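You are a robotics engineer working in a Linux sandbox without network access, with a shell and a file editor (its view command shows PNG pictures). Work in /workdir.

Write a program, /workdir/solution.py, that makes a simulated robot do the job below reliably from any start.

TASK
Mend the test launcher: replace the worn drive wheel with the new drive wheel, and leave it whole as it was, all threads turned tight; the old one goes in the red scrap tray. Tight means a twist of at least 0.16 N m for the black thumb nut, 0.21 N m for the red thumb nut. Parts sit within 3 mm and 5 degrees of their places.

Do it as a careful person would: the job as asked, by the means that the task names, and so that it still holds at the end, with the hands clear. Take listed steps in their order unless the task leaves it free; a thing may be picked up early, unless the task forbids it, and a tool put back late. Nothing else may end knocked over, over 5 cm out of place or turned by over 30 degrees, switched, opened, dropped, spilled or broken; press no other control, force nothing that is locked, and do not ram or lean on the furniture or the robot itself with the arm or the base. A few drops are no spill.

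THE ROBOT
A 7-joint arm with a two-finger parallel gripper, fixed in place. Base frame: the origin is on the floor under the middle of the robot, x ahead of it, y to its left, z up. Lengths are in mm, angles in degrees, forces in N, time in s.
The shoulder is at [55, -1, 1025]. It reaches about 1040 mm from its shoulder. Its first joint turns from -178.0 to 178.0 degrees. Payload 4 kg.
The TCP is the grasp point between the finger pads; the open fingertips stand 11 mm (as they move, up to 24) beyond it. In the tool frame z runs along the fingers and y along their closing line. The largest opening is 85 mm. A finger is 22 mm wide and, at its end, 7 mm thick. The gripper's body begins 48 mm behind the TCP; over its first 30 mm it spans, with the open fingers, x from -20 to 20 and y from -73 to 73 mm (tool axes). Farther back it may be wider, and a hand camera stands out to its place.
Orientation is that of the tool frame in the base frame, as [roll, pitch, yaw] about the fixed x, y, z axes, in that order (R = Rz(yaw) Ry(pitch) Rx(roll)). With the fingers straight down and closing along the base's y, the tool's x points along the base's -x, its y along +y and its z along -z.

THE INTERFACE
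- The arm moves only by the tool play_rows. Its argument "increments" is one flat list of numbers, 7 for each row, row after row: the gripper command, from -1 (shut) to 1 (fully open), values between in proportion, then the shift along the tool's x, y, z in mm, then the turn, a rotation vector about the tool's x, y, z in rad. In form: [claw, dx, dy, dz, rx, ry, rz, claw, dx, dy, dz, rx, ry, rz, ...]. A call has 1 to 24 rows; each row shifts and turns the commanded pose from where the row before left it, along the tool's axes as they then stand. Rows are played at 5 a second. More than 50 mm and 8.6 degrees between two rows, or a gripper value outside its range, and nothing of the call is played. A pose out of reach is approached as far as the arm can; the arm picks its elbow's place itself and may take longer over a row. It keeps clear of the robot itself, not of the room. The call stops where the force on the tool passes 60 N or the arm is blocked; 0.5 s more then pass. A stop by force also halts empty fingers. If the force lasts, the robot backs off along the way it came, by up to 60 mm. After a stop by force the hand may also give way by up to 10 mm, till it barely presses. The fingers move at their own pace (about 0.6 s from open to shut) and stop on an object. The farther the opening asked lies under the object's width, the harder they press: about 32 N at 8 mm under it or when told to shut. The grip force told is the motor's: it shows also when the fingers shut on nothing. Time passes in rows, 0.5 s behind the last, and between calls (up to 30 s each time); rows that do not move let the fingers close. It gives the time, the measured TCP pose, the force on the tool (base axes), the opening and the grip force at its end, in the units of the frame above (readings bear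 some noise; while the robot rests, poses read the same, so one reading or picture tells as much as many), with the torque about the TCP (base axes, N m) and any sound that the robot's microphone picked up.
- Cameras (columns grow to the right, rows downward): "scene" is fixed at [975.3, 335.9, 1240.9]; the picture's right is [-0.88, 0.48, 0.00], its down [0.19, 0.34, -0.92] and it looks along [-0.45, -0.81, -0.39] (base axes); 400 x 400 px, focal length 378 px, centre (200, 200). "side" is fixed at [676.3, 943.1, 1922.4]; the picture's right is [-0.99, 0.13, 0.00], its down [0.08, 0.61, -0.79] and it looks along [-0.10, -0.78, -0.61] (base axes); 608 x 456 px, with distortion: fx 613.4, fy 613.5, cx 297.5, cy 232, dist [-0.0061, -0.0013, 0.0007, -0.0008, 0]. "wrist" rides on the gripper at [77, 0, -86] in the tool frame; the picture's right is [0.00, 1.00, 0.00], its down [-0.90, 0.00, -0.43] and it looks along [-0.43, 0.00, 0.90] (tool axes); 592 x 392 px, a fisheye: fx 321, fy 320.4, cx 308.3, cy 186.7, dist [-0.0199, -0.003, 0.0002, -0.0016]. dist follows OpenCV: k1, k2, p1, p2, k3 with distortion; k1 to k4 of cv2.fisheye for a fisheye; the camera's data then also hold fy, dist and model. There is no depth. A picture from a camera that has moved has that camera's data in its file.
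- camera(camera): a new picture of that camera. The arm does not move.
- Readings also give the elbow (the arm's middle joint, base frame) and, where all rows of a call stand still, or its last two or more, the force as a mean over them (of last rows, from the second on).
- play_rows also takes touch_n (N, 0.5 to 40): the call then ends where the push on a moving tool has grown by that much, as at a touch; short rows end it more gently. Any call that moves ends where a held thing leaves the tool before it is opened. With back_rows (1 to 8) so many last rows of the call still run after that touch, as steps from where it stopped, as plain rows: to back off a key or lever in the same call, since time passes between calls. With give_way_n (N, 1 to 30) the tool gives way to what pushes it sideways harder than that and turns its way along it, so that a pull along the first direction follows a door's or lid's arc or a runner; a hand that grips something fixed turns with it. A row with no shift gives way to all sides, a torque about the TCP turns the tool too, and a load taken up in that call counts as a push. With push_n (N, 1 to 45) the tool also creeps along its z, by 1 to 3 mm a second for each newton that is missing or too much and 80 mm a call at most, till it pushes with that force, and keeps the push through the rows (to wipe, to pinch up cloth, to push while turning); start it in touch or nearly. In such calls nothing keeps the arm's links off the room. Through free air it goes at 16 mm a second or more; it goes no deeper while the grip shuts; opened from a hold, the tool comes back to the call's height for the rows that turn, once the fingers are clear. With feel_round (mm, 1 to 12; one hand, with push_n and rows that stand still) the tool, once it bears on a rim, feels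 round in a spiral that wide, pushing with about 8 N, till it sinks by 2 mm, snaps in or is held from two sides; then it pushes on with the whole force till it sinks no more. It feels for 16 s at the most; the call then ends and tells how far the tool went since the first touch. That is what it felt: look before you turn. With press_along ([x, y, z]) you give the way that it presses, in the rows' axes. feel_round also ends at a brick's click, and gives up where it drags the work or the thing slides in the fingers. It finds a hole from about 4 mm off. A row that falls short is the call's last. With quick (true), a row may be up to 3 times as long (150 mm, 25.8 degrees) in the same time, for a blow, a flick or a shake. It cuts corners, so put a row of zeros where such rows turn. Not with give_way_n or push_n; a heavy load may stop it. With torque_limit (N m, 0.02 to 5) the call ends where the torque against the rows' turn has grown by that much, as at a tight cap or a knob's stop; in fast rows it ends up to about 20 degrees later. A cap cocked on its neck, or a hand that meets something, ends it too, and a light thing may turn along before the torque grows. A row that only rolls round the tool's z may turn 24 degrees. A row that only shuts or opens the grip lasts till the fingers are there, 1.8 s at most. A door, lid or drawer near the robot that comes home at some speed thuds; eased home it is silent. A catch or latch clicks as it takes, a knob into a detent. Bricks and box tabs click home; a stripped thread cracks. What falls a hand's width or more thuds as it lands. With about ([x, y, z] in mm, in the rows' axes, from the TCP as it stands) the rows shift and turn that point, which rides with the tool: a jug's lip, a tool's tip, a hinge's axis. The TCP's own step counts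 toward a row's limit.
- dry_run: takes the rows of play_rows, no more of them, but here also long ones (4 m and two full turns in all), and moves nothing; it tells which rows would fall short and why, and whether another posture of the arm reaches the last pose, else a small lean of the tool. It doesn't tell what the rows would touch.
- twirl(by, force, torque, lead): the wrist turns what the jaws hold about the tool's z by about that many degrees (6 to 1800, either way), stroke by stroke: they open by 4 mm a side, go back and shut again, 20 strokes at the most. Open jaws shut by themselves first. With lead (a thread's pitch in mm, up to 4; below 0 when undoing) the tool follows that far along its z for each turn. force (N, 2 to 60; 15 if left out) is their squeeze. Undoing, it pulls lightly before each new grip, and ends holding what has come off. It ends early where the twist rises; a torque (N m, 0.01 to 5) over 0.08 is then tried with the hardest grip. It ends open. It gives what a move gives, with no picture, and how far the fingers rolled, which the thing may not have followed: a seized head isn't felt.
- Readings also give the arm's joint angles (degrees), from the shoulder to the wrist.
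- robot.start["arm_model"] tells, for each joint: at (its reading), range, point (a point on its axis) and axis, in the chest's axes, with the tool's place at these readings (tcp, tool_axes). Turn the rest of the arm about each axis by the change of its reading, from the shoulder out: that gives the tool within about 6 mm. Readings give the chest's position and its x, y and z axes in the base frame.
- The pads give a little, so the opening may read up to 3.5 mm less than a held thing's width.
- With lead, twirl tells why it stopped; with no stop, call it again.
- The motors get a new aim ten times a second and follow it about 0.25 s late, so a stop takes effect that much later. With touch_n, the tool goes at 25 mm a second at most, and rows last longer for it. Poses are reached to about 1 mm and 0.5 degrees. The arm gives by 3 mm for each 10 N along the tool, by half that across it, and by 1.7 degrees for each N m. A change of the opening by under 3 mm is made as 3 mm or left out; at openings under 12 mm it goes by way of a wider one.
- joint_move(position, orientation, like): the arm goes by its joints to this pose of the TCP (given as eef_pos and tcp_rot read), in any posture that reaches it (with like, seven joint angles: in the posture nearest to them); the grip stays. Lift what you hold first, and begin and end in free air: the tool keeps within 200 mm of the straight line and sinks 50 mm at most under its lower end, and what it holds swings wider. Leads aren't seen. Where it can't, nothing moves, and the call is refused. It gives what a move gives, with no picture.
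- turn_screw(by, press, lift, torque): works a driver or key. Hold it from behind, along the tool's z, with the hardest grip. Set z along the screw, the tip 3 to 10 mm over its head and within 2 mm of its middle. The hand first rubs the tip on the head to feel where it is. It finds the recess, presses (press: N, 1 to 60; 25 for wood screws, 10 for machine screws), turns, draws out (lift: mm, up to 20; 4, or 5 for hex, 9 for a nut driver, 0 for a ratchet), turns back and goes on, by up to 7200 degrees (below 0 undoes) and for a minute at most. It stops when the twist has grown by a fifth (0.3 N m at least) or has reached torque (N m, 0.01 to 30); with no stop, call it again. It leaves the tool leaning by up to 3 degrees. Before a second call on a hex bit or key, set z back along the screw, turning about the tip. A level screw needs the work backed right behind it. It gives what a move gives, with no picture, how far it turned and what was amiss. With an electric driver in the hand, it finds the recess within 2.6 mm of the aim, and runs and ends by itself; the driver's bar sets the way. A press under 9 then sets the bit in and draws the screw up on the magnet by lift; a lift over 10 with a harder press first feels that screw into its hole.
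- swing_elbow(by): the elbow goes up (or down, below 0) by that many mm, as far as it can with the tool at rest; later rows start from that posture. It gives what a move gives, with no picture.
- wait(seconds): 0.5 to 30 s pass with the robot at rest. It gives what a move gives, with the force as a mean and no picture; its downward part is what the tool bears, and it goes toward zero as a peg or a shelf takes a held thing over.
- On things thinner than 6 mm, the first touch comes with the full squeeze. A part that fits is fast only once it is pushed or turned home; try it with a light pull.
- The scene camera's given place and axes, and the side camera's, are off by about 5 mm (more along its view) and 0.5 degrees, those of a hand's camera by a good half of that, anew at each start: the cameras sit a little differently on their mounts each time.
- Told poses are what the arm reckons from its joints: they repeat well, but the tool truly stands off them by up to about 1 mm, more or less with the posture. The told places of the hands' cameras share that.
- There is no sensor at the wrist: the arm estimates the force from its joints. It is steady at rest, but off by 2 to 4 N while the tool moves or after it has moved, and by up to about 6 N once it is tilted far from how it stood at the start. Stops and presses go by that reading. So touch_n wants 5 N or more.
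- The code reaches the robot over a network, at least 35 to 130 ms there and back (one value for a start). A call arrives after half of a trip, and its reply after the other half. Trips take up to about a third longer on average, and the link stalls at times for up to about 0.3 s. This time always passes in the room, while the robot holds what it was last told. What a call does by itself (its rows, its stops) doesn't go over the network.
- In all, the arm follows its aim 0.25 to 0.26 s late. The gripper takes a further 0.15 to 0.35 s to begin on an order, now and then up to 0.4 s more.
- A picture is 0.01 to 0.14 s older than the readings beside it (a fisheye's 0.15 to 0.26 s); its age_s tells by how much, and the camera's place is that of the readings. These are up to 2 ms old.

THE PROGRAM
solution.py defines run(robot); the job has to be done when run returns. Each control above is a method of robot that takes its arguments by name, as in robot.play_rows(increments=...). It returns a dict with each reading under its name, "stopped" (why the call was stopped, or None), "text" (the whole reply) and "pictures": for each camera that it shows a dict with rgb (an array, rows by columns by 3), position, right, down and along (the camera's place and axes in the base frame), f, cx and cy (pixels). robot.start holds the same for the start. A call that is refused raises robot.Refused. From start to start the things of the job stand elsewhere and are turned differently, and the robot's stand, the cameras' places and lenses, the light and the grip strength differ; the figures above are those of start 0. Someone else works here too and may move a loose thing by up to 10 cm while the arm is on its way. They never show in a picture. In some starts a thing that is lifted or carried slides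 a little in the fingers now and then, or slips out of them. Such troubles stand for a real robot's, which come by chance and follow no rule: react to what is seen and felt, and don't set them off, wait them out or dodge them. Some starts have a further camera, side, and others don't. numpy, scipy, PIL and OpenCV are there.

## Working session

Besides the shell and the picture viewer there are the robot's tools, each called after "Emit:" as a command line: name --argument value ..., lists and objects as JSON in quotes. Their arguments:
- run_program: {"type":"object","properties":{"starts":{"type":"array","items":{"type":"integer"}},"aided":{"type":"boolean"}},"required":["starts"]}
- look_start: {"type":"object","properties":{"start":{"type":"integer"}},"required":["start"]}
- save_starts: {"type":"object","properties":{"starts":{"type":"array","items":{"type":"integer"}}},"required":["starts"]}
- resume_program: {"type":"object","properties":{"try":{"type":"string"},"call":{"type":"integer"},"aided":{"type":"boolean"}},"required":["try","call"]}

Start 0 reads:
time_s: 0.0
eef_pos: [101.2, -362.1, 1106.8]
tcp_rot: [179.9, 0.0, -180.0]
force: [0.0, -0.1, -0.4]
wrist_torque: [0.02, -0.07, 0.02]
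opening: 85.2
finger_force: 0.1
joint angles: [-83.6, 7.0, 0.1, 87.7, 0.0, 85.3, -96.3]
elbow: [60.1, -52.1, 1441.9]
chest position: [-0.2, 0.1, 1024.8]
chest axes: [[1.0, -0.0002, 0.0], [0.0002, 1.0, 0.0], [0.0, 0.0, 1.0]]
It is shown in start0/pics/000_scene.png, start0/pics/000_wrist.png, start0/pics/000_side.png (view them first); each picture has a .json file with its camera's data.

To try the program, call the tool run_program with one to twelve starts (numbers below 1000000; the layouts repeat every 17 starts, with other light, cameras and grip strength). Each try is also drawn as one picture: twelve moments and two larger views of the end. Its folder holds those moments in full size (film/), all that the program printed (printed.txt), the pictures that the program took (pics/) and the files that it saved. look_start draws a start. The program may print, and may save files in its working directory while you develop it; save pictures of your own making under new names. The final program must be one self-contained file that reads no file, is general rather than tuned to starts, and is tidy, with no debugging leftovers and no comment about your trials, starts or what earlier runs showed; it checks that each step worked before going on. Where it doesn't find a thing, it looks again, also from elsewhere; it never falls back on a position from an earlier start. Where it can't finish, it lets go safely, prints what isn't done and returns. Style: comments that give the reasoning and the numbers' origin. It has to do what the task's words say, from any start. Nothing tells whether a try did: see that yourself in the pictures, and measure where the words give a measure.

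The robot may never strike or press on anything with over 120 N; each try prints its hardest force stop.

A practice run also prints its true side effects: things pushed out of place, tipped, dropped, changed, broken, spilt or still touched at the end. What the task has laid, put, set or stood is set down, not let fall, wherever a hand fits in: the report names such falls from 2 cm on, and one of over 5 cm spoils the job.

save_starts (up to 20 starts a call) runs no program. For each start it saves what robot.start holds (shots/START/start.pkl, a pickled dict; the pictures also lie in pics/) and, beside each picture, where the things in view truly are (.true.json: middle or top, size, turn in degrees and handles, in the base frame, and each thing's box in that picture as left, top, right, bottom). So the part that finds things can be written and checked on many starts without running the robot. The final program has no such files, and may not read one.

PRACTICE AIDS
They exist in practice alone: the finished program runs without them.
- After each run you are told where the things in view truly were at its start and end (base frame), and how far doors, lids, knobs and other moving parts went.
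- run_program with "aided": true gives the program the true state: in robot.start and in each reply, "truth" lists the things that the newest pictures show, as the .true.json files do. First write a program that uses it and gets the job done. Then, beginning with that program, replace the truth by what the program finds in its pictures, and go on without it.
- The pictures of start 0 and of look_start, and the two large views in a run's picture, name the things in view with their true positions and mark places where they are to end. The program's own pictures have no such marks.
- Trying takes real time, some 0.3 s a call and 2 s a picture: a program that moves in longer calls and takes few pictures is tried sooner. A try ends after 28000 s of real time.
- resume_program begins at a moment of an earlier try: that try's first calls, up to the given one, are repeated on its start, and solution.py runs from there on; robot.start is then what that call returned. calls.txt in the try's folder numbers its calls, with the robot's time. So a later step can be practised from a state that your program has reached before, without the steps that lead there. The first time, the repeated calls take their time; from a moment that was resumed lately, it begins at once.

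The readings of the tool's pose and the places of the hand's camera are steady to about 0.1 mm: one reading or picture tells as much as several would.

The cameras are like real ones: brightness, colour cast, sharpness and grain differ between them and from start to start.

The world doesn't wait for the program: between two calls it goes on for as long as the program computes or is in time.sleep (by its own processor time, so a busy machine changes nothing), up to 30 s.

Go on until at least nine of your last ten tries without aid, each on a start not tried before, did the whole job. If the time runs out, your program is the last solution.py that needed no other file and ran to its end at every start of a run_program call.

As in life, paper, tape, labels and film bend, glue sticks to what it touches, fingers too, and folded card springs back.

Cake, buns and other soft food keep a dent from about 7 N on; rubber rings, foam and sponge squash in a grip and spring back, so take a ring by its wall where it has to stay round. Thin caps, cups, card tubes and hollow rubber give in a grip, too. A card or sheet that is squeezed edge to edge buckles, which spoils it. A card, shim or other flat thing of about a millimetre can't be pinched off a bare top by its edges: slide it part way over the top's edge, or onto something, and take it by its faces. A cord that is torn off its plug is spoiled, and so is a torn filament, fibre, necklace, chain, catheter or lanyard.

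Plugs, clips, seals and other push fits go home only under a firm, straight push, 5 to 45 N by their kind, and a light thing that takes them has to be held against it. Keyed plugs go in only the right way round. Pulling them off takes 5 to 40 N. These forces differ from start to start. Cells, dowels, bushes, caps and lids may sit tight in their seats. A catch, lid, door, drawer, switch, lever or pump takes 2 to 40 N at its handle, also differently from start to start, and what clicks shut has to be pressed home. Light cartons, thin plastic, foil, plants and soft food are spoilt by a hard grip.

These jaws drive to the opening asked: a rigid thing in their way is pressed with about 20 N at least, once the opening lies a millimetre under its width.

```bash
cd /workdir; ls -laR . | head -50; cat start0/pics/*.json; python3 -c "import cv2, scipy, numpy; print(cv2.__version__, scipy.__version__, numpy.__version__)"; nproc; free -g
```

```text
.:
total 16
drwxr-xr-x  4 agent agent 4096 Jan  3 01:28 .
drwxr-xr-x 22 root  root  4096 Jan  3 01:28 ..
drwxr-xr-x  2 agent agent 4096 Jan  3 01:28 pics
drwxr-xr-x  3 agent agent 4096 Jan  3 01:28 start0

./pics:
total 8
drwxr-xr-x 2 agent agent 4096 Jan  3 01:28 .
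drwxr-xr-x 4 agent agent 4096 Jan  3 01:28 ..

./start0:
total 12
drwxr-xr-x 3 agent agent 4096 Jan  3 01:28 .
drwxr-xr-x 4 agent agent 4096 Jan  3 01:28 ..
drwxr-xr-x 2 agent agent 4096 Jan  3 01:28 pics

./start0/pics:
total 948
drwxr-xr-x 2 agent agent   4096 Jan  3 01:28 .
drwxr-xr-x 3 agent agent   4096 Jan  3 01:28 ..
-rw-r--r-- 1 agent agent    195 Jan  1  1970 000_scene.json
-rw-r--r-- 1 agent agent 241480 Jan  1  1970 000_scene.png
-rw-r--r-- 1 agent agent    275 Jan  1  1970 000_side.json
-rw-r--r-- 1 agent agent 402684 Jan  1  1970 000_side.png
-rw-r--r-- 1 agent agent    270 Jan  1  1970 000_wrist.json
-rw-r--r-- 1 agent agent 301923 Jan  1  1970 000_wrist.png
{"position": [975.3, 335.9, 1240.9], "right": [-0.8751, 0.484, 0.0], "down": [0.1887, 0.3412, -0.9208], "along": [-0.4457, -0.8058, -0.3899], "f": 377.7, "cx": 200.0, "cy": 200.0, "age_s": 0.042}{"position": [676.3, 943.1, 1922.4], "right": [-0.9919, 0.1272, 0.0], "down": [0.0778, 0.6069, -0.791], "along": [-0.1006, -0.7846, -0.6118], "f": 613.4, "cx": 297.5, "cy": 232.0, "fy": 613.5, "dist": [-0.0061, -0.0013, 0.0007, -0.0008, 0], "model": "radial", "age_s": 0.031}{"position": [24.3, -362.5, 1193.7], "right": [-0.0012, 1.0, 0.0008], "down": [0.9029, 0.0007, 0.4299], "along": [0.4299, 0.0013, -0.9029], "f": 321.0, "cx": 308.3, "cy": 186.7, "fy": 320.4, "dist": [-0.0199, -0.003, 0.0002, -0.0016], "model": "fisheye", "age_s": 0.167}4.12.0 1.16.1 2.3.5
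2
               total        used        free      shared  buff/cache   available
Mem:               3           0           3           0           0           3
Swap:              0           0           0
```

View /workdir/start0/pics/000_scene.png

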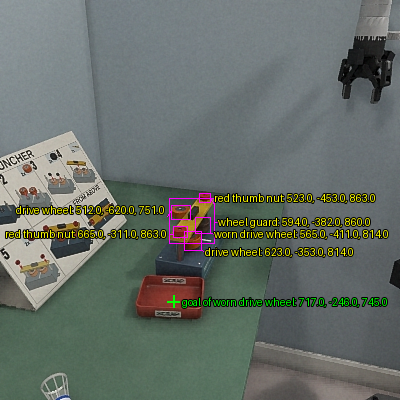

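View /workdir/start0/pics/000_wrist.png

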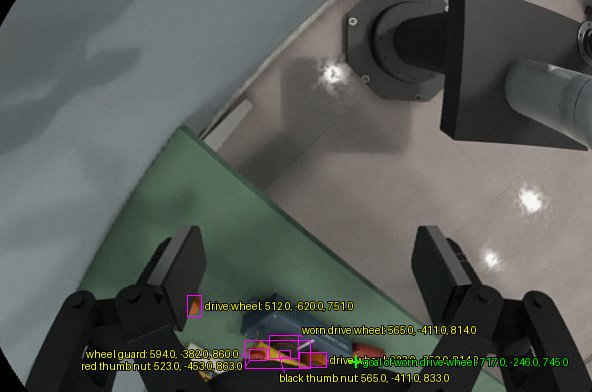

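View /workdir/start0/pics/000_side.png

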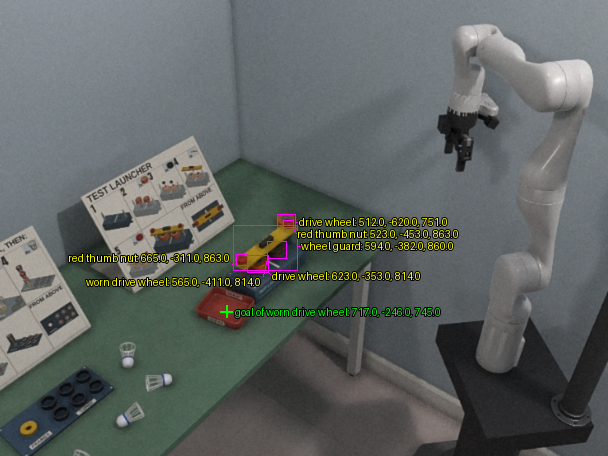

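Emit:
save_starts --starts '[0,1,2,3,4,5,6,7,8,9,10,11,12,13,14,15,16]'

```text
shots/0: start.pkl, pics/000_scene.true.json, pics/000_wrist.true.json, pics/000_side.true.json
shots/1: start.pkl, pics/000_scene.true.json, pics/000_wrist.true.json, pics/000_side.true.json
shots/2: start.pkl, pics/000_scene.true.json, pics/000_wrist.true.json, pics/000_side.true.json
shots/3: start.pkl, pics/000_scene.true.json, pics/000_wrist.true.json, pics/000_side.true.json
shots/4: start.pkl, pics/000_scene.true.json, pics/000_wrist.true.json, pics/000_side.true.json
shots/5: start.pkl, pics/000_scene.true.json, pics/000_wrist.true.json, pics/000_side.true.json
shots/6: start.pkl, pics/000_scene.true.json, pics/000_wrist.true.json, pics/000_side.true.json
shots/7: start.pkl, pics/000_scene.true.json, pics/000_wrist.true.json, pics/000_side.true.json
shots/8: start.pkl, pics/000_scene.true.json, pics/000_wrist.true.json, pics/000_side.true.json
shots/9: start.pkl, pics/000_scene.true.json, pics/000_wrist.true.json, pics/000_side.true.json
shots/10: start.pkl, pics/000_scene.true.json, pics/000_wrist.true.json, pics/000_side.true.json
shots/11: start.pkl, pics/000_scene.true.json, pics/000_wrist.true.json, pics/000_side.true.json
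shots/12: start.pkl, pics/000_scene.true.json, pics/000_wrist.true.json, pics/000_side.true.json
shots/13: start.pkl, pics/000_scene.true.json, pics/000_wrist.true.json, pics/000_side.true.json
shots/14: start.pkl, pics/000_scene.true.json, pics/000_wrist.true.json, pics/000_side.true.json
shots/15: start.pkl, pics/000_scene.true.json, pics/000_wrist.true.json, pics/000_side.true.json
shots/16: start.pkl, pics/000_scene.true.json, pics/000_wrist.true.json, pics/000_side.true.json
```

```bash
cd /workdir; ls -R shots/0; for f in shots/0/pics/*.true.json; do echo $f; cat $f; echo; done; python3 -c "
import pickle
s=pickle.load(open('shots/0/start.pkl','rb'))
for k,v in s.items():
    if k!='pictures': print(k,':',v)
for k,v in s['pictures'].items():
    print(k,{a:(b if a!='rgb' else b.shape) for a,b in v.items()})
"
```

```text
shots/0:
pics
start.pkl

shots/0/pics:
000_scene.json
000_scene.png
000_scene.true.json
000_side.json
000_side.png
000_side.true.json
000_wrist.json
000_wrist.png
000_wrist.true.json
shots/0/pics/000_scene.true.json
{"time_s": 0.0, "things": [{"name": "wheel guard", "centre": [594.0, -382.0, 860.0], "size": [228.0, 42.0, 24.0], "yaw": -135.0, "tilt": 0, "foot_top_z": [848.0, 872.0], "box": [169, 198, 214, 243]}, {"name": "drive wheel", "centre": [623.0, -353.0, 814.0], "size": [58.0, 58.0, 22.0], "yaw": -135.0, "tilt": 0, "foot_top_z": [803.0, 825.0], "box": [184, 231, 201, 250]}, {"name": "drive wheel", "centre": [512.0, -620.0, 751.0], "size": [58.0, 58.0, 22.0], "yaw": 77.0, "tilt": 0, "foot_top_z": [740.0, 762.0], "box": [171, 205, 190, 219]}, {"name": "red thumb nut", "centre": [665.0, -311.0, 863.0], "size": [30.0, 30.0, 15.0], "yaw": -135.0, "tilt": 0, "foot_top_z": [856.0, 871.0], "box": [173, 226, 187, 237]}, {"name": "black thumb nut",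 "centre": [565.0, -411.0, 833.0], "size": [30.0, 30.0, 15.0], "yaw": -135.0, "tilt": 0, "foot_top_z": [825.0, 840.0]}, {"name": "red thumb nut", "centre": [523.0, -453.0, 863.0], "size": [30.0, 30.0, 15.0], "yaw": -135.0, "tilt": 0, "foot_top_z": [856.0, 871.0], "box": [199, 193, 210, 202]}, {"name": "worn drive wheel", "centre": [565.0, -411.0, 814.0], "size": [58.0, 58.0, 22.0], "yaw": -135.0, "tilt": 0, "foot_top_z": [803.0, 825.0], "box": [195, 217, 210, 233]}, {"name": "red scrap tray", "top": [717.0, -246.0, 745.0], "size": [120.0, 90.0], "yaw": 148.0}]}
shots/0/pics/000_side.true.json
{"time_s": 0.0, "things": [{"name": "wheel guard", "centre": [594.0, -382.0, 860.0], "size": [228.0, 42.0, 24.0], "yaw": -135.0, "tilt": 0, "foot_top_z": [848.0, 872.0], "box": [233, 225, 297, 270]}, {"name": "drive wheel", "centre": [623.0, -353.0, 814.0], "size": [58.0, 58.0, 22.0], "yaw": -135.0, "tilt": 0, "foot_top_z": [803.0, 825.0], "box": [247, 255, 268, 272]}, {"name": "drive wheel", "centre": [512.0, -620.0, 751.0], "size": [58.0, 58.0, 22.0], "yaw": 77.0, "tilt": 0, "foot_top_z": [740.0, 762.0], "box": [277, 214, 295, 227]}, {"name": "red thumb nut", "centre": [665.0, -311.0, 863.0], "size": [30.0, 30.0, 15.0], "yaw": -135.0, "tilt": 0, "foot_top_z": [856.0, 871.0], "box": [236, 254, 247, 265]}, {"name": "black thumb nut", "centre": [565.0, -411.0, 833.0], "size": [30.0, 30.0, 15.0], "yaw": -135.0, "tilt": 0, "foot_top_z": [825.0, 840.0]}, {"name": "red thumb nut", "centre": [523.0, -453.0, 863.0], "size": [30.0, 30.0, 15.0], "yaw": -135.0, "tilt": 0, "foot_top_z": [856.0, 871.0], "box": [283, 220, 293, 229]}, {"name": "worn drive wheel", "centre": [565.0, -411.0, 814.0], "size": [58.0, 58.0, 22.0], "yaw": -135.0, "tilt": 0, "foot_top_z": [803.0, 825.0], "box": [267, 241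, 286, 258]}, {"name": "red scrap tray", "top": [717.0, -246.0, 745.0], "size": [120.0, 90.0], "yaw": 148.0}]}
shots/0/pics/000_wrist.true.json
{"time_s": 0.0, "things": [{"name": "wheel guard", "centre": [594.0, -382.0, 860.0], "size": [228.0, 42.0, 24.0], "yaw": -135.0, "tilt": 0, "foot_top_z": [848.0, 872.0], "box": [245, 340, 310, 368]}, {"name": "drive wheel", "centre": [623.0, -353.0, 814.0], "size": [58.0, 58.0, 22.0], "yaw": -135.0, "tilt": 0, "foot_top_z": [803.0, 825.0], "box": [299, 352, 326, 367]}, {"name": "drive wheel", "centre": [512.0, -620.0, 751.0], "size": [58.0, 58.0, 22.0], "yaw": 77.0, "tilt": 0, "foot_top_z": [740.0, 762.0], "box": [187, 295, 201, 316]}, {"name": "red thumb nut", "centre": [665.0, -311.0, 863.0], "size": [30.0, 30.0, 15.0], "yaw": -135.0, "tilt": 0, "foot_top_z": [856.0, 871.0]}, {"name": "black thumb nut", "centre": [565.0, -411.0, 833.0], "size": [30.0, 30.0, 15.0], "yaw": -135.0, "tilt": 0, "foot_top_z": [825.0, 840.0], "box": [279, 350, 290, 357]}, {"name": "red thumb nut", "centre": [523.0, -453.0, 863.0], "size": [30.0, 30.0, 15.0], "yaw": -135.0, "tilt": 0, "foot_top_z": [856.0, 871.0], "box": [249, 349, 266, 360]}, {"name": "worn drive wheel", "centre": [565.0, -411.0, 814.0], "size": [58.0, 58.0, 22.0], "yaw": -135.0, "tilt": 0, "foot_top_z": [803.0, 825.0], "box": [269, 335, 298, 358]}, {"name": "red scrap tray", "top": [717.0, -246.0, 745.0], "size": [120.0, 90.0], "yaw": 148.0}]}
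stopped : None
text : time_s: 0.0
eef_pos: [101.2, -362.1, 1106.8]
tcp_rot: [179.9, 0.0, -180.0]
force: [0.0, -0.1, -0.4]
wrist_torque: [0.02, -0.07, 0.02]
opening: 85.2
finger_force: 0.1
joint angles: [-83.6, 7.0, 0.1, 87.7, 0.0, 85.3, -96.3]
elbow: [60.1, -52.1, 1441.9]
chest position: [-0.2, 0.1, 1024.8]
chest axes: [[1.0, -0.0002, 0.0], [0.0002, 1.0, 0.0], [0.0, 0.0, 1.0]]
time_s : 0.0
eef_pos : [101.2, -362.1, 1106.8]
tcp_rot : [179.9, 0.0, -180.0]
force : [0.0, -0.1, -0.4]
wrist_torque : [0.02, -0.07, 0.02]
opening : 85.2
finger_force : 0.1
joint angles : [-83.6, 7.0, 0.1, 87.7, 0.0, 85.3, -96.3]
elbow : [60.1, -52.1, 1441.9]
chest position : [-0.2, 0.1, 1024.8]
chest axes : [[1.0, -0.0002, 0.0], [0.0002, 1.0, 0.0], [0.0, 0.0, 1.0]]
arm_model : {'at': [-83.63, 7.03, 0.12, 87.72, -0.03, 85.3, -96.27], 'range': [[-175.0, 175.0], [-126.0, 126.0], [-175.0, 175.0], [2.0, 145.0], [-175.0, 175.0], [-117.0, 117.0], [-175.0, 175.0]], 'point': [[60.0, 0.0, -128.4], [54.7, -0.6, 0.0], [51.2, -26.9, 208.8], [60.4, -51.8, 417.6], [89.3, -257.6, 400.3], [101.0, -362.5, 391.5], [101.2, -362.3, 224.1]], 'axis': [[0.0, 0.0, 1.0], [0.9938, 0.111, 0.0], [-0.0136, 0.1217, -0.9925], [0.994, 0.109, -0.0003], [-0.1086, 0.9906, 0.0829], [0.9941, 0.1089, 0.0003], [-0.0002, -0.001, 1.0]], 'slides': [False, False, False, False, False, False, False], 'tcp': [101.3, -362.2, 82.0], 'tool_axes': [[-1.0, 0.0003, -0.0002], [0.0003, 1.0, 0.001], [0.0002, 0.001, -1.0]]}
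scene {'position': array([ 975.3,  335.9, 1240.9]), 'right': array([-0.8751,  0.484 ,  0.    ]), 'down': array([ 0.1887,  0.3412, -0.9208]), 'along': array([-0.4457, -0.8058, -0.3899]), 'f': 377.7, 'cx': 200.0, 'cy': 200.0, 'age_s': 0.042, 'rgb': (400, 400, 3)}
wrist {'position': array([  24.3, -362.5, 1193.7]), 'right': array([-1.2e-03,  1.0e+00,  8.0e-04]), 'down': array([9.029e-01, 7.000e-04, 4.299e-01]), 'along': array([ 0.4299,  0.0013, -0.9029]), 'f': 321.0, 'cx': 308.3, 'cy': 186.7, 'fy': 320.4, 'dist': array([-0.0199, -0.003 ,  0.0002, -0.0016]), 'model': 'fisheye', 'age_s': 0.167, 'rgb': (392, 592, 3)}
side {'position': array([ 676.3,  943.1, 1922.4]), 'right': array([-0.9919,  0.1272,  0.    ]), 'down': array([ 0.0778,  0.6069, -0.791 ]), 'along': array([-0.1006, -0.7846, -0.6118]), 'f': 613.4, 'cx': 297.5, 'cy': 232.0, 'fy': 613.5, 'dist': array([-0.0061, -0.0013,  0.0007, -0.0008,  0.    ]), 'model': 'radial', 'age_s': 0.031, 'rgb': (456, 608, 3)}
```

```bash
cd /workdir; cat > ls_starts.py <<'E'
import pickle,json,glob,sys
import numpy as np, cv2
for i in range(17):
    s=pickle.load(open(f'shots/{i}/start.pkl','rb'))
    print('---',i,s['eef_pos'],s['tcp_rot'],s['joint angles'],s['chest position'],list(s['pictures']), s['pictures']['scene']['position'], s['pictures']['scene']['rgb'].shape,s['pictures']['wrist']['rgb'].shape)
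    seen=set()
    for f in glob.glob(f'shots/{i}/pics/*.true.json'):
        for t in json.load(open(f))['things']:
            k=(t['name'],tuple(t.get('centre',t.get('top'))))
            if k in seen: continue
            seen.add(k)
            print('   ',t['name'],k[1],t['size'],t['yaw'])
E
python3 ls_starts.py
```

```text
--- 0 [101.2, -362.1, 1106.8] [179.9, 0.0, -180.0] [-83.6, 7.0, 0.1, 87.7, 0.0, 85.3, -96.3] [-0.2, 0.1, 1024.8] ['scene', 'wrist', 'side'] [ 975.3  335.9 1240.9] (400, 400, 3) (392, 592, 3)
    wheel guard (594.0, -382.0, 860.0) [228.0, 42.0, 24.0] -135.0
    drive wheel (623.0, -353.0, 814.0) [58.0, 58.0, 22.0] -135.0
    drive wheel (512.0, -620.0, 751.0) [58.0, 58.0, 22.0] 77.0
    red thumb nut (665.0, -311.0, 863.0) [30.0, 30.0, 15.0] -135.0
    black thumb nut (565.0, -411.0, 833.0) [30.0, 30.0, 15.0] -135.0
    red thumb nut (523.0, -453.0, 863.0) [30.0, 30.0, 15.0] -135.0
    worn drive wheel (565.0, -411.0, 814.0) [58.0, 58.0, 22.0] -135.0
    red scrap tray (717.0, -246.0, 745.0) [120.0, 90.0] 148.0
--- 1 [367.5, -203.4, 1159.2] [-180.0, 0.0, 180.0] [-12.0, 7.5, 26.0, 78.3, -3.3, 95.0, -142.5] [-0.0, -0.0, 1024.6] ['scene', 'wrist', 'side'] [ 560.5  461.7 1243.5] (400, 400, 3) (392, 592, 3)
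    wheel guard (523.0, -382.0, 860.0) [228.0, 42.0, 24.0] -135.0
    drive wheel (552.0, -353.0, 814.0) [58.0, 58.0, 22.0] -135.0
    drive wheel (353.0, -525.0, 751.0) [58.0, 58.0, 22.0] 78.0
    black thumb nut (552.0, -353.0, 833.0) [30.0, 30.0, 15.0] -135.0
    red thumb nut (594.0, -311.0, 863.0) [30.0, 30.0, 15.0] -135.0
    black thumb nut (494.0, -411.0, 833.0) [30.0, 30.0, 15.0] -135.0
    red thumb nut (452.0, -453.0, 863.0) [30.0, 30.0, 15.0] -135.0
    worn drive wheel (494.0, -411.0, 814.0) [58.0, 58.0, 22.0] -135.0
    red scrap tray (658.0, -177.0, 743.0) [120.0, 90.0] -135.0
--- 2 [436.4, -146.4, 1049.4] [180.0, 0.2, -180.0] [14.6, 16.2, 47.9, 91.6, -12.3, 77.5, -145.1] [0.1, -0.0, 1024.9] ['scene', 'wrist', 'side'] [ 836.5  336.5 1152.5] (400, 400, 3) (392, 592, 3)
    wheel guard (488.0, -488.0, 860.0) [228.0, 42.0, 24.0] -135.0
    drive wheel (517.0, -459.0, 814.0) [58.0, 58.0, 22.0] -135.0
    drive wheel (281.0, -554.0, 751.0) [58.0, 58.0, 22.0] 163.0
    black thumb nut (517.0, -459.0, 833.0) [30.0, 30.0, 15.0] -135.0
    red thumb nut (559.0, -417.0, 863.0) [30.0, 30.0, 15.0] -135.0
    black thumb nut (459.0, -517.0, 833.0) [30.0, 30.0, 15.0] -135.0
    red thumb nut (417.0, -559.0, 863.0) [30.0, 30.0, 15.0] -135.0
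    worn drive wheel (459.0, -517.0, 814.0) [58.0, 58.0, 22.0] -135.0
    red scrap tray (634.0, -383.0, 747.0) [120.0, 90.0] 135.0
    scrap tray (635.0, -382.0, 759.0) [130.0, 100.0, 30.0] 135.0
    used cork (759.0, -133.0, 753.0) [26.0, 26.0, 23.0] 15.0
--- 3 [427.0, -29.1, 1148.7] [180.0, 0.2, 179.9] [116.3, -32.0, 79.4, 81.5, 32.4, 102.7, 149.2] [0.0, 0.0, 1024.7] ['scene', 'wrist', 'side'] [ 650.   439.6 1260. ] (400, 400, 3) (392, 592, 3)
    wheel guard (417.0, -346.0, 860.0) [228.0, 42.0, 24.0] -135.0
    drive wheel (446.0, -317.0, 814.0) [58.0, 58.0, 22.0] -135.0
    drive wheel (247.0, -522.0, 751.0) [58.0, 58.0, 22.0] 170.0
    red thumb nut (488.0, -276.0, 863.0) [30.0, 30.0, 15.0] -135.0
    red thumb nut (346.0, -417.0, 863.0) [30.0, 30.0, 15.0] -135.0
    worn drive wheel (388.0, -375.0, 814.0) [58.0, 58.0, 22.0] -135.0
    red scrap tray (552.0, -141.0, 743.0) [120.0, 90.0] -135.0
    scrap tray (552.0, -141.0, 755.0) [130.0, 100.0, 30.0] -135.0
--- 4 [321.6, -328.8, 1053.0] [180.0, 0.0, 179.9] [-50.3, 15.5, 1.8, 86.9, -0.5, 77.6, -127.9] [0.0, 0.1, 1025.0] ['scene', 'wrist', 'side'] [ 419.   789.7 1388.2] (400, 400, 3) (392, 592, 3)
    wheel guard (452.0, -382.0, 860.0) [228.0, 42.0, 24.0] -135.0
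    drive wheel (481.0, -353.0, 814.0) [58.0, 58.0, 22.0] -135.0
    drive wheel (380.0, -584.0, 751.0) [58.0, 58.0, 22.0] -139.0
    black thumb nut (481.0, -353.0, 833.0) [30.0, 30.0, 15.0] -135.0
    red thumb nut (523.0, -311.0, 863.0) [30.0, 30.0, 15.0] -135.0
    black thumb nut (423.0, -411.0, 833.0) [30.0, 30.0, 15.0] -135.0
    red thumb nut (382.0, -453.0, 863.0) [30.0, 30.0, 15.0] -135.0
    worn drive wheel (423.0, -411.0, 814.0) [58.0, 58.0, 22.0] -135.0
    red scrap tray (587.0, -177.0, 743.0) [120.0, 90.0] -135.0
    scrap tray (587.0, -177.0, 755.0) [130.0, 100.0, 30.0] -135.0
    leaflet (591.0, -601.0, 873.0) [420.0, 193.0, 265.0] -130.0
--- 5 [439.8, -133.6, 1076.4] [-180.0, 0.0, -180.0] [5.1, 13.3, 32.0, 87.2, -7.1, 81.5, -152.8] [-0.1, -0.2, 1024.6] ['scene', 'wrist', 'side'] [ 783.2  419.9 1175.5] (400, 400, 3) (392, 592, 3)
    wheel guard (594.0, -382.0, 860.0) [228.0, 42.0, 24.0] -135.0
    drive wheel (623.0, -353.0, 814.0) [58.0, 58.0, 22.0] -135.0
    drive wheel (404.0, -522.0, 751.0) [58.0, 58.0, 22.0] -166.0
    black thumb nut (623.0, -353.0, 833.0) [30.0, 30.0, 15.0] -135.0
    red thumb nut (665.0, -311.0, 863.0) [30.0, 30.0, 15.0] -135.0
    black thumb nut (565.0, -411.0, 833.0) [30.0, 30.0, 15.0] -135.0
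    red thumb nut (523.0, -453.0, 863.0) [30.0, 30.0, 15.0] -135.0
    worn drive wheel (565.0, -411.0, 814.0) [58.0, 58.0, 22.0] -135.0
    red scrap tray (728.0, -251.0, 745.0) [120.0, 90.0] -25.0
--- 6 [87.9, -431.6, 1071.3] [180.0, 0.0, 180.0] [-86.2, 16.8, 0.4, 81.8, -0.1, 81.4, -93.4] [0.2, 0.0, 1024.8] ['scene', 'wrist', 'side'] [ 976.6  731.3 1159.2] (400, 400, 3) (392, 592, 3)
    wheel guard (453.0, -311.0, 860.0) [228.0, 42.0, 24.0] -135.0
    drive wheel (482.0, -282.0, 814.0) [58.0, 58.0, 22.0] -135.0
    drive wheel (231.0, -505.0, 751.0) [58.0, 58.0, 22.0] -148.0
    black thumb nut (482.0, -282.0, 833.0) [30.0, 30.0, 15.0] -135.0
    red thumb nut (523.0, -240.0, 863.0) [30.0, 30.0, 15.0] -135.0
    black thumb nut (424.0, -340.0, 833.0) [30.0, 30.0, 15.0] -135.0
    red thumb nut (382.0, -382.0, 863.0) [30.0, 30.0, 15.0] -135.0
    worn drive wheel (424.0, -340.0, 814.0) [58.0, 58.0, 22.0] -135.0
    red scrap tray (587.0, -106.0, 743.0) [120.0, 90.0] -135.0
--- 7 [463.6, -131.6, 1093.5] [-180.0, 0.1, -180.0] [4.4, 16.1, 31.4, 80.6, -8.3, 85.5, -153.4] [-0.0, 0.1, 1024.7] ['scene', 'wrist', 'side'] [ 834.1 1066.4 1459.3] (400, 400, 3) (392, 592, 3)
    wheel guard (523.0, -453.0, 860.0) [228.0, 42.0, 24.0] -135.0
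    drive wheel (552.0, -424.0, 814.0) [58.0, 58.0, 22.0] -135.0
    drive wheel (379.0, -578.0, 751.0) [58.0, 58.0, 22.0] 176.0
    black thumb nut (552.0, -424.0, 833.0) [30.0, 30.0, 15.0] -135.0
    red thumb nut (594.0, -382.0, 863.0) [30.0, 30.0, 15.0] -135.0
    black thumb nut (494.0, -482.0, 833.0) [30.0, 30.0, 15.0] -135.0
    red thumb nut (453.0, -523.0, 863.0) [30.0, 30.0, 15.0] -135.0
    worn drive wheel (494.0, -482.0, 814.0) [58.0, 58.0, 22.0] -135.0
    red scrap tray (658.0, -247.0, 743.0) [120.0, 90.0] -135.0
    scrap tray (658.0, -247.0, 755.0) [130.0, 100.0, 30.0] -135.0
--- 8 [193.5, -322.2, 1128.3] [-180.0, 0.0, 180.0] [-66.1, 4.7, 1.9, 86.5, -0.2, 88.9, -112.0] [-0.1, 0.0, 1024.9] ['scene', 'wrist', 'side'] [ 873.6  418.7 1230.9] (400, 400, 3) (392, 592, 3)
    wheel guard (488.0, -346.0, 860.0) [228.0, 42.0, 24.0] -135.0
    drive wheel (517.0, -317.0, 814.0) [58.0, 58.0, 22.0] -135.0
    drive wheel (307.0, -411.0, 751.0) [58.0, 58.0, 22.0] -8.0
    red thumb nut (559.0, -276.0, 863.0) [30.0, 30.0, 15.0] -135.0
    red thumb nut (417.0, -417.0, 863.0) [30.0, 30.0, 15.0] -135.0
    worn drive wheel (459.0, -375.0, 814.0) [58.0, 58.0, 22.0] -135.0
    red scrap tray (622.0, -141.0, 743.0) [120.0, 90.0] -135.0
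--- 9 [383.5, -253.3, 1143.7] [179.9, 0.0, 179.9] [-22.3, 13.5, 22.0, 73.7, -5.1, 93.8, -136.7] [0.0, 0.1, 1024.9] ['scene', 'wrist', 'side'] [ 569.5  773.7 1143.8] (400, 400, 3) (392, 592, 3)
    wheel guard (382.0, -453.0, 860.0) [228.0, 42.0, 24.0] -135.0
    drive wheel (411.0, -424.0, 814.0) [58.0, 58.0, 22.0] -135.0
    drive wheel (420.0, -547.0, 751.0) [58.0, 58.0, 22.0] 108.0
    black thumb nut (411.0, -424.0, 833.0) [30.0, 30.0, 15.0] -135.0
    red thumb nut (452.0, -382.0, 863.0) [30.0, 30.0, 15.0] -135.0
    black thumb nut (353.0, -482.0, 833.0) [30.0, 30.0, 15.0] -135.0
    red thumb nut (311.0, -523.0, 863.0) [30.0, 30.0, 15.0] -135.0
    worn drive wheel (353.0, -482.0, 814.0) [58.0, 58.0, 22.0] -135.0
    red scrap tray (516.0, -248.0, 743.0) [120.0, 90.0] -135.0
    scrap tray (516.0, -248.0, 755.0) [130.0, 100.0, 30.0] -135.0
--- 10 [193.7, -416.7, 1087.9] [179.9, 0.0, 179.9] [-57.6, 17.5, 21.1, 78.6, -6.2, 85.1, -101.7] [-0.1, 0.1, 1024.7] ['scene', 'wrist', 'side'] [ 933.   734.3 1167.3] (400, 400, 3) (392, 592, 3)
    wheel guard (452.0, -382.0, 860.0) [228.0, 42.0, 24.0] -135.0
    drive wheel (481.0, -353.0, 814.0) [58.0, 58.0, 22.0] -135.0
    drive wheel (262.0, -421.0, 751.0) [58.0, 58.0, 22.0] -177.0
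    black thumb nut (481.0, -353.0, 833.0) [30.0, 30.0, 15.0] -135.0
    red thumb nut (523.0, -311.0, 863.0) [30.0, 30.0, 15.0] -135.0
    black thumb nut (423.0, -411.0, 833.0) [30.0, 30.0, 15.0] -135.0
    red thumb nut (382.0, -453.0, 863.0) [30.0, 30.0, 15.0] -135.0
    worn drive wheel (423.0, -411.0, 814.0) [58.0, 58.0, 22.0] -135.0
    red scrap tray (587.0, -177.0, 743.0) [120.0, 90.0] -135.0
--- 11 [235.8, -395.2, 1085.9] [-179.9, 0.0, -180.0] [-51.5, 16.7, 20.6, 80.1, -5.8, 84.2, -108.1] [-0.1, 0.1, 1024.8] ['scene', 'wrist', 'side'] [ 900.9  281.8 1257.2] (400, 400, 3) (392, 592, 3)
    wheel guard (523.0, -453.0, 860.0) [228.0, 42.0, 24.0] -135.0
    drive wheel (552.0, -424.0, 814.0) [58.0, 58.0, 22.0] -135.0
    drive wheel (357.0, -475.0, 751.0) [58.0, 58.0, 22.0] 130.0
    red thumb nut (594.0, -382.0, 863.0) [30.0, 30.0, 15.0] -135.0
    black thumb nut (494.0, -482.0, 833.0) [30.0, 30.0, 15.0] -135.0
    red thumb nut (452.0, -523.0, 863.0) [30.0, 30.0, 15.0] -135.0
    worn drive wheel (494.0, -482.0, 814.0) [58.0, 58.0, 22.0] -135.0
    red scrap tray (658.0, -248.0, 743.0) [120.0, 90.0] -135.0
--- 12 [435.3, -137.0, 1092.7] [180.0, 0.0, 179.9] [4.5, 12.5, 31.9, 85.2, -6.6, 84.1, -152.6] [0.1, 0.1, 1024.8] ['scene', 'wrist', 'side'] [ 640.3  343.9 1215.6] (400, 400, 3) (392, 592, 3)
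    wheel guard (417.0, -488.0, 860.0) [228.0, 42.0, 24.0] -135.0
    drive wheel (446.0, -459.0, 814.0) [58.0, 58.0, 22.0] -135.0
    drive wheel (568.0, -467.0, 751.0) [58.0, 58.0, 22.0] -156.0
    black thumb nut (446.0, -459.0, 833.0) [30.0, 30.0, 15.0] -135.0
    red thumb nut (488.0, -417.0, 863.0) [30.0, 30.0, 15.0] -135.0
    black thumb nut (388.0, -517.0, 833.0) [30.0, 30.0, 15.0] -135.0
    red thumb nut (346.0, -559.0, 863.0) [30.0, 30.0, 15.0] -135.0
    worn drive wheel (388.0, -517.0, 814.0) [58.0, 58.0, 22.0] -135.0
    red scrap tray (551.0, -283.0, 743.0) [120.0, 90.0] -135.0
    scrap tray (551.0, -283.0, 755.0) [130.0, 100.0, 30.0] -135.0
    used cork (688.0, -133.0, 753.0) [26.0, 26.0, 23.0] 15.0
    used frame (714.0, -126.0, 757.0) [39.0, 39.0, 40.0] 15.0
--- 13 [447.1, -107.2, 1128.7] [-180.0, 0.0, 180.0] [8.7, 12.6, 32.2, 78.5, -6.6, 90.8, -157.3] [-0.1, -0.2, 1024.8] ['scene', 'wrist', 'side'] [ 750.3  379.9 1196.4] (400, 400, 3) (392, 592, 3)
    wheel guard (417.0, -417.0, 860.0) [228.0, 42.0, 24.0] -135.0
    drive wheel (446.0, -388.0, 814.0) [58.0, 58.0, 22.0] -135.0
    drive wheel (497.0, -469.0, 751.0) [58.0, 58.0, 22.0] -40.0
    red thumb nut (488.0, -347.0, 863.0) [30.0, 30.0, 15.0] -135.0
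    black thumb nut (388.0, -446.0, 833.0) [30.0, 30.0, 15.0] -135.0
    red thumb nut (346.0, -488.0, 863.0) [30.0, 30.0, 15.0] -135.0
    worn drive wheel (388.0, -446.0, 814.0) [58.0, 58.0, 22.0] -135.0
    red scrap tray (551.0, -212.0, 743.0) [120.0, 90.0] -135.0
    scrap tray (551.0, -212.0, 755.0) [130.0, 100.0, 30.0] -135.0
    used cork (688.0, -62.0, 753.0) [26.0, 26.0, 23.0] 15.0
--- 14 [320.2, -315.7, 1064.0] [180.0, 0.1, 180.0] [-50.7, 13.8, 0.0, 87.2, -0.1, 78.9, -129.2] [-0.0, -0.1, 1024.7] ['scene', 'wrist', 'side'] [ 536.1  879.3 1278.8] (400, 400, 3) (392, 592, 3)
    wheel guard (488.0, -347.0, 860.0) [228.0, 42.0, 24.0] -135.0
    drive wheel (517.0, -318.0, 814.0) [58.0, 58.0, 22.0] -135.0
    drive wheel (460.0, -232.0, 751.0) [58.0, 58.0, 22.0] 133.0
    black thumb nut (517.0, -318.0, 833.0) [30.0, 30.0, 15.0] -135.0
    red thumb nut (559.0, -276.0, 863.0) [30.0, 30.0, 15.0] -135.0
    black thumb nut (459.0, -376.0, 833.0) [30.0, 30.0, 15.0] -135.0
    red thumb nut (417.0, -417.0, 863.0) [30.0, 30.0, 15.0] -135.0
    worn drive wheel (459.0, -376.0, 814.0) [58.0, 58.0, 22.0] -135.0
    red scrap tray (639.0, -222.0, 743.0) [120.0, 90.0] -82.0
--- 15 [375.9, 11.2, 1155.5] [-180.0, 0.0, 179.9] [110.6, -29.1, 68.8, 87.6, 27.6, 102.2, 141.7] [-0.1, 0.0, 1024.8] ['scene', 'wrist', 'side'] [ 723.7  442.4 1192.8] (400, 400, 3) (392, 592, 3)
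    wheel guard (452.0, -382.0, 860.0) [228.0, 42.0, 24.0] -135.0
    drive wheel (481.0, -353.0, 814.0) [58.0, 58.0, 22.0] -135.0
    drive wheel (145.0, -535.0, 751.0) [58.0, 58.0, 22.0] -95.0
    black thumb nut (481.0, -353.0, 833.0) [30.0, 30.0, 15.0] -135.0
    red thumb nut (523.0, -311.0, 863.0) [30.0, 30.0, 15.0] -135.0
    black thumb nut (423.0, -411.0, 833.0) [30.0, 30.0, 15.0] -135.0
    red thumb nut (382.0, -453.0, 863.0) [30.0, 30.0, 15.0] -135.0
    worn drive wheel (423.0, -411.0, 814.0) [58.0, 58.0, 22.0] -135.0
    red scrap tray (587.0, -177.0, 743.0) [120.0, 90.0] -135.0
--- 16 [120.3, -356.6, 1152.4] [-179.9, 0.0, -180.0] [-75.3, 6.3, 6.1, 80.2, -0.6, 93.4, -98.7] [-0.1, -0.0, 1024.8] ['scene', 'wrist', 'side'] [ 647.3  401.7 1264.2] (400, 400, 3) (392, 592, 3)
    wheel guard (488.0, -488.0, 860.0) [228.0, 42.0, 24.0] -135.0
    drive wheel (517.0, -459.0, 814.0) [58.0, 58.0, 22.0] -135.0
    drive wheel (583.0, -581.0, 751.0) [58.0, 58.0, 22.0] -124.0
    black thumb nut (517.0, -459.0, 833.0) [30.0, 30.0, 15.0] -135.0
    red thumb nut (559.0, -417.0, 863.0) [30.0, 30.0, 15.0] -135.0
    red thumb nut (417.0, -559.0, 863.0) [30.0, 30.0, 15.0] -135.0
    worn drive wheel (459.0, -517.0, 814.0) [58.0, 58.0, 22.0] -135.0
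    red scrap tray (622.0, -283.0, 743.0) [120.0, 90.0] -135.0
```

```bash
cd /workdir; mkdir -p v; python3 -c "
import pickle,numpy as np,cv2
for cam,n,cols in (('scene',17,5),('side',17,3),('wrist',17,3)):
    ims=[]
    for i in range(17):
        s=pickle.load(open(f'shots/{i}/start.pkl','rb'))
        if cam in s['pictures']:
            im=s['pictures'][cam]['rgb'][:,:,::-1].copy()
            cv2.putText(im,str(i),(5,25),0,0.9,(0,255,255),2)
            ims.append(im)
    while len(ims)%cols: ims.append(ims[0]*0)
    cv2.imwrite(f'v/all_{cam}.png',np.vstack([np.hstack(ims[r:r+cols]) for r in range(0,len(ims),cols)]))
"
```

```text
(no output)
```

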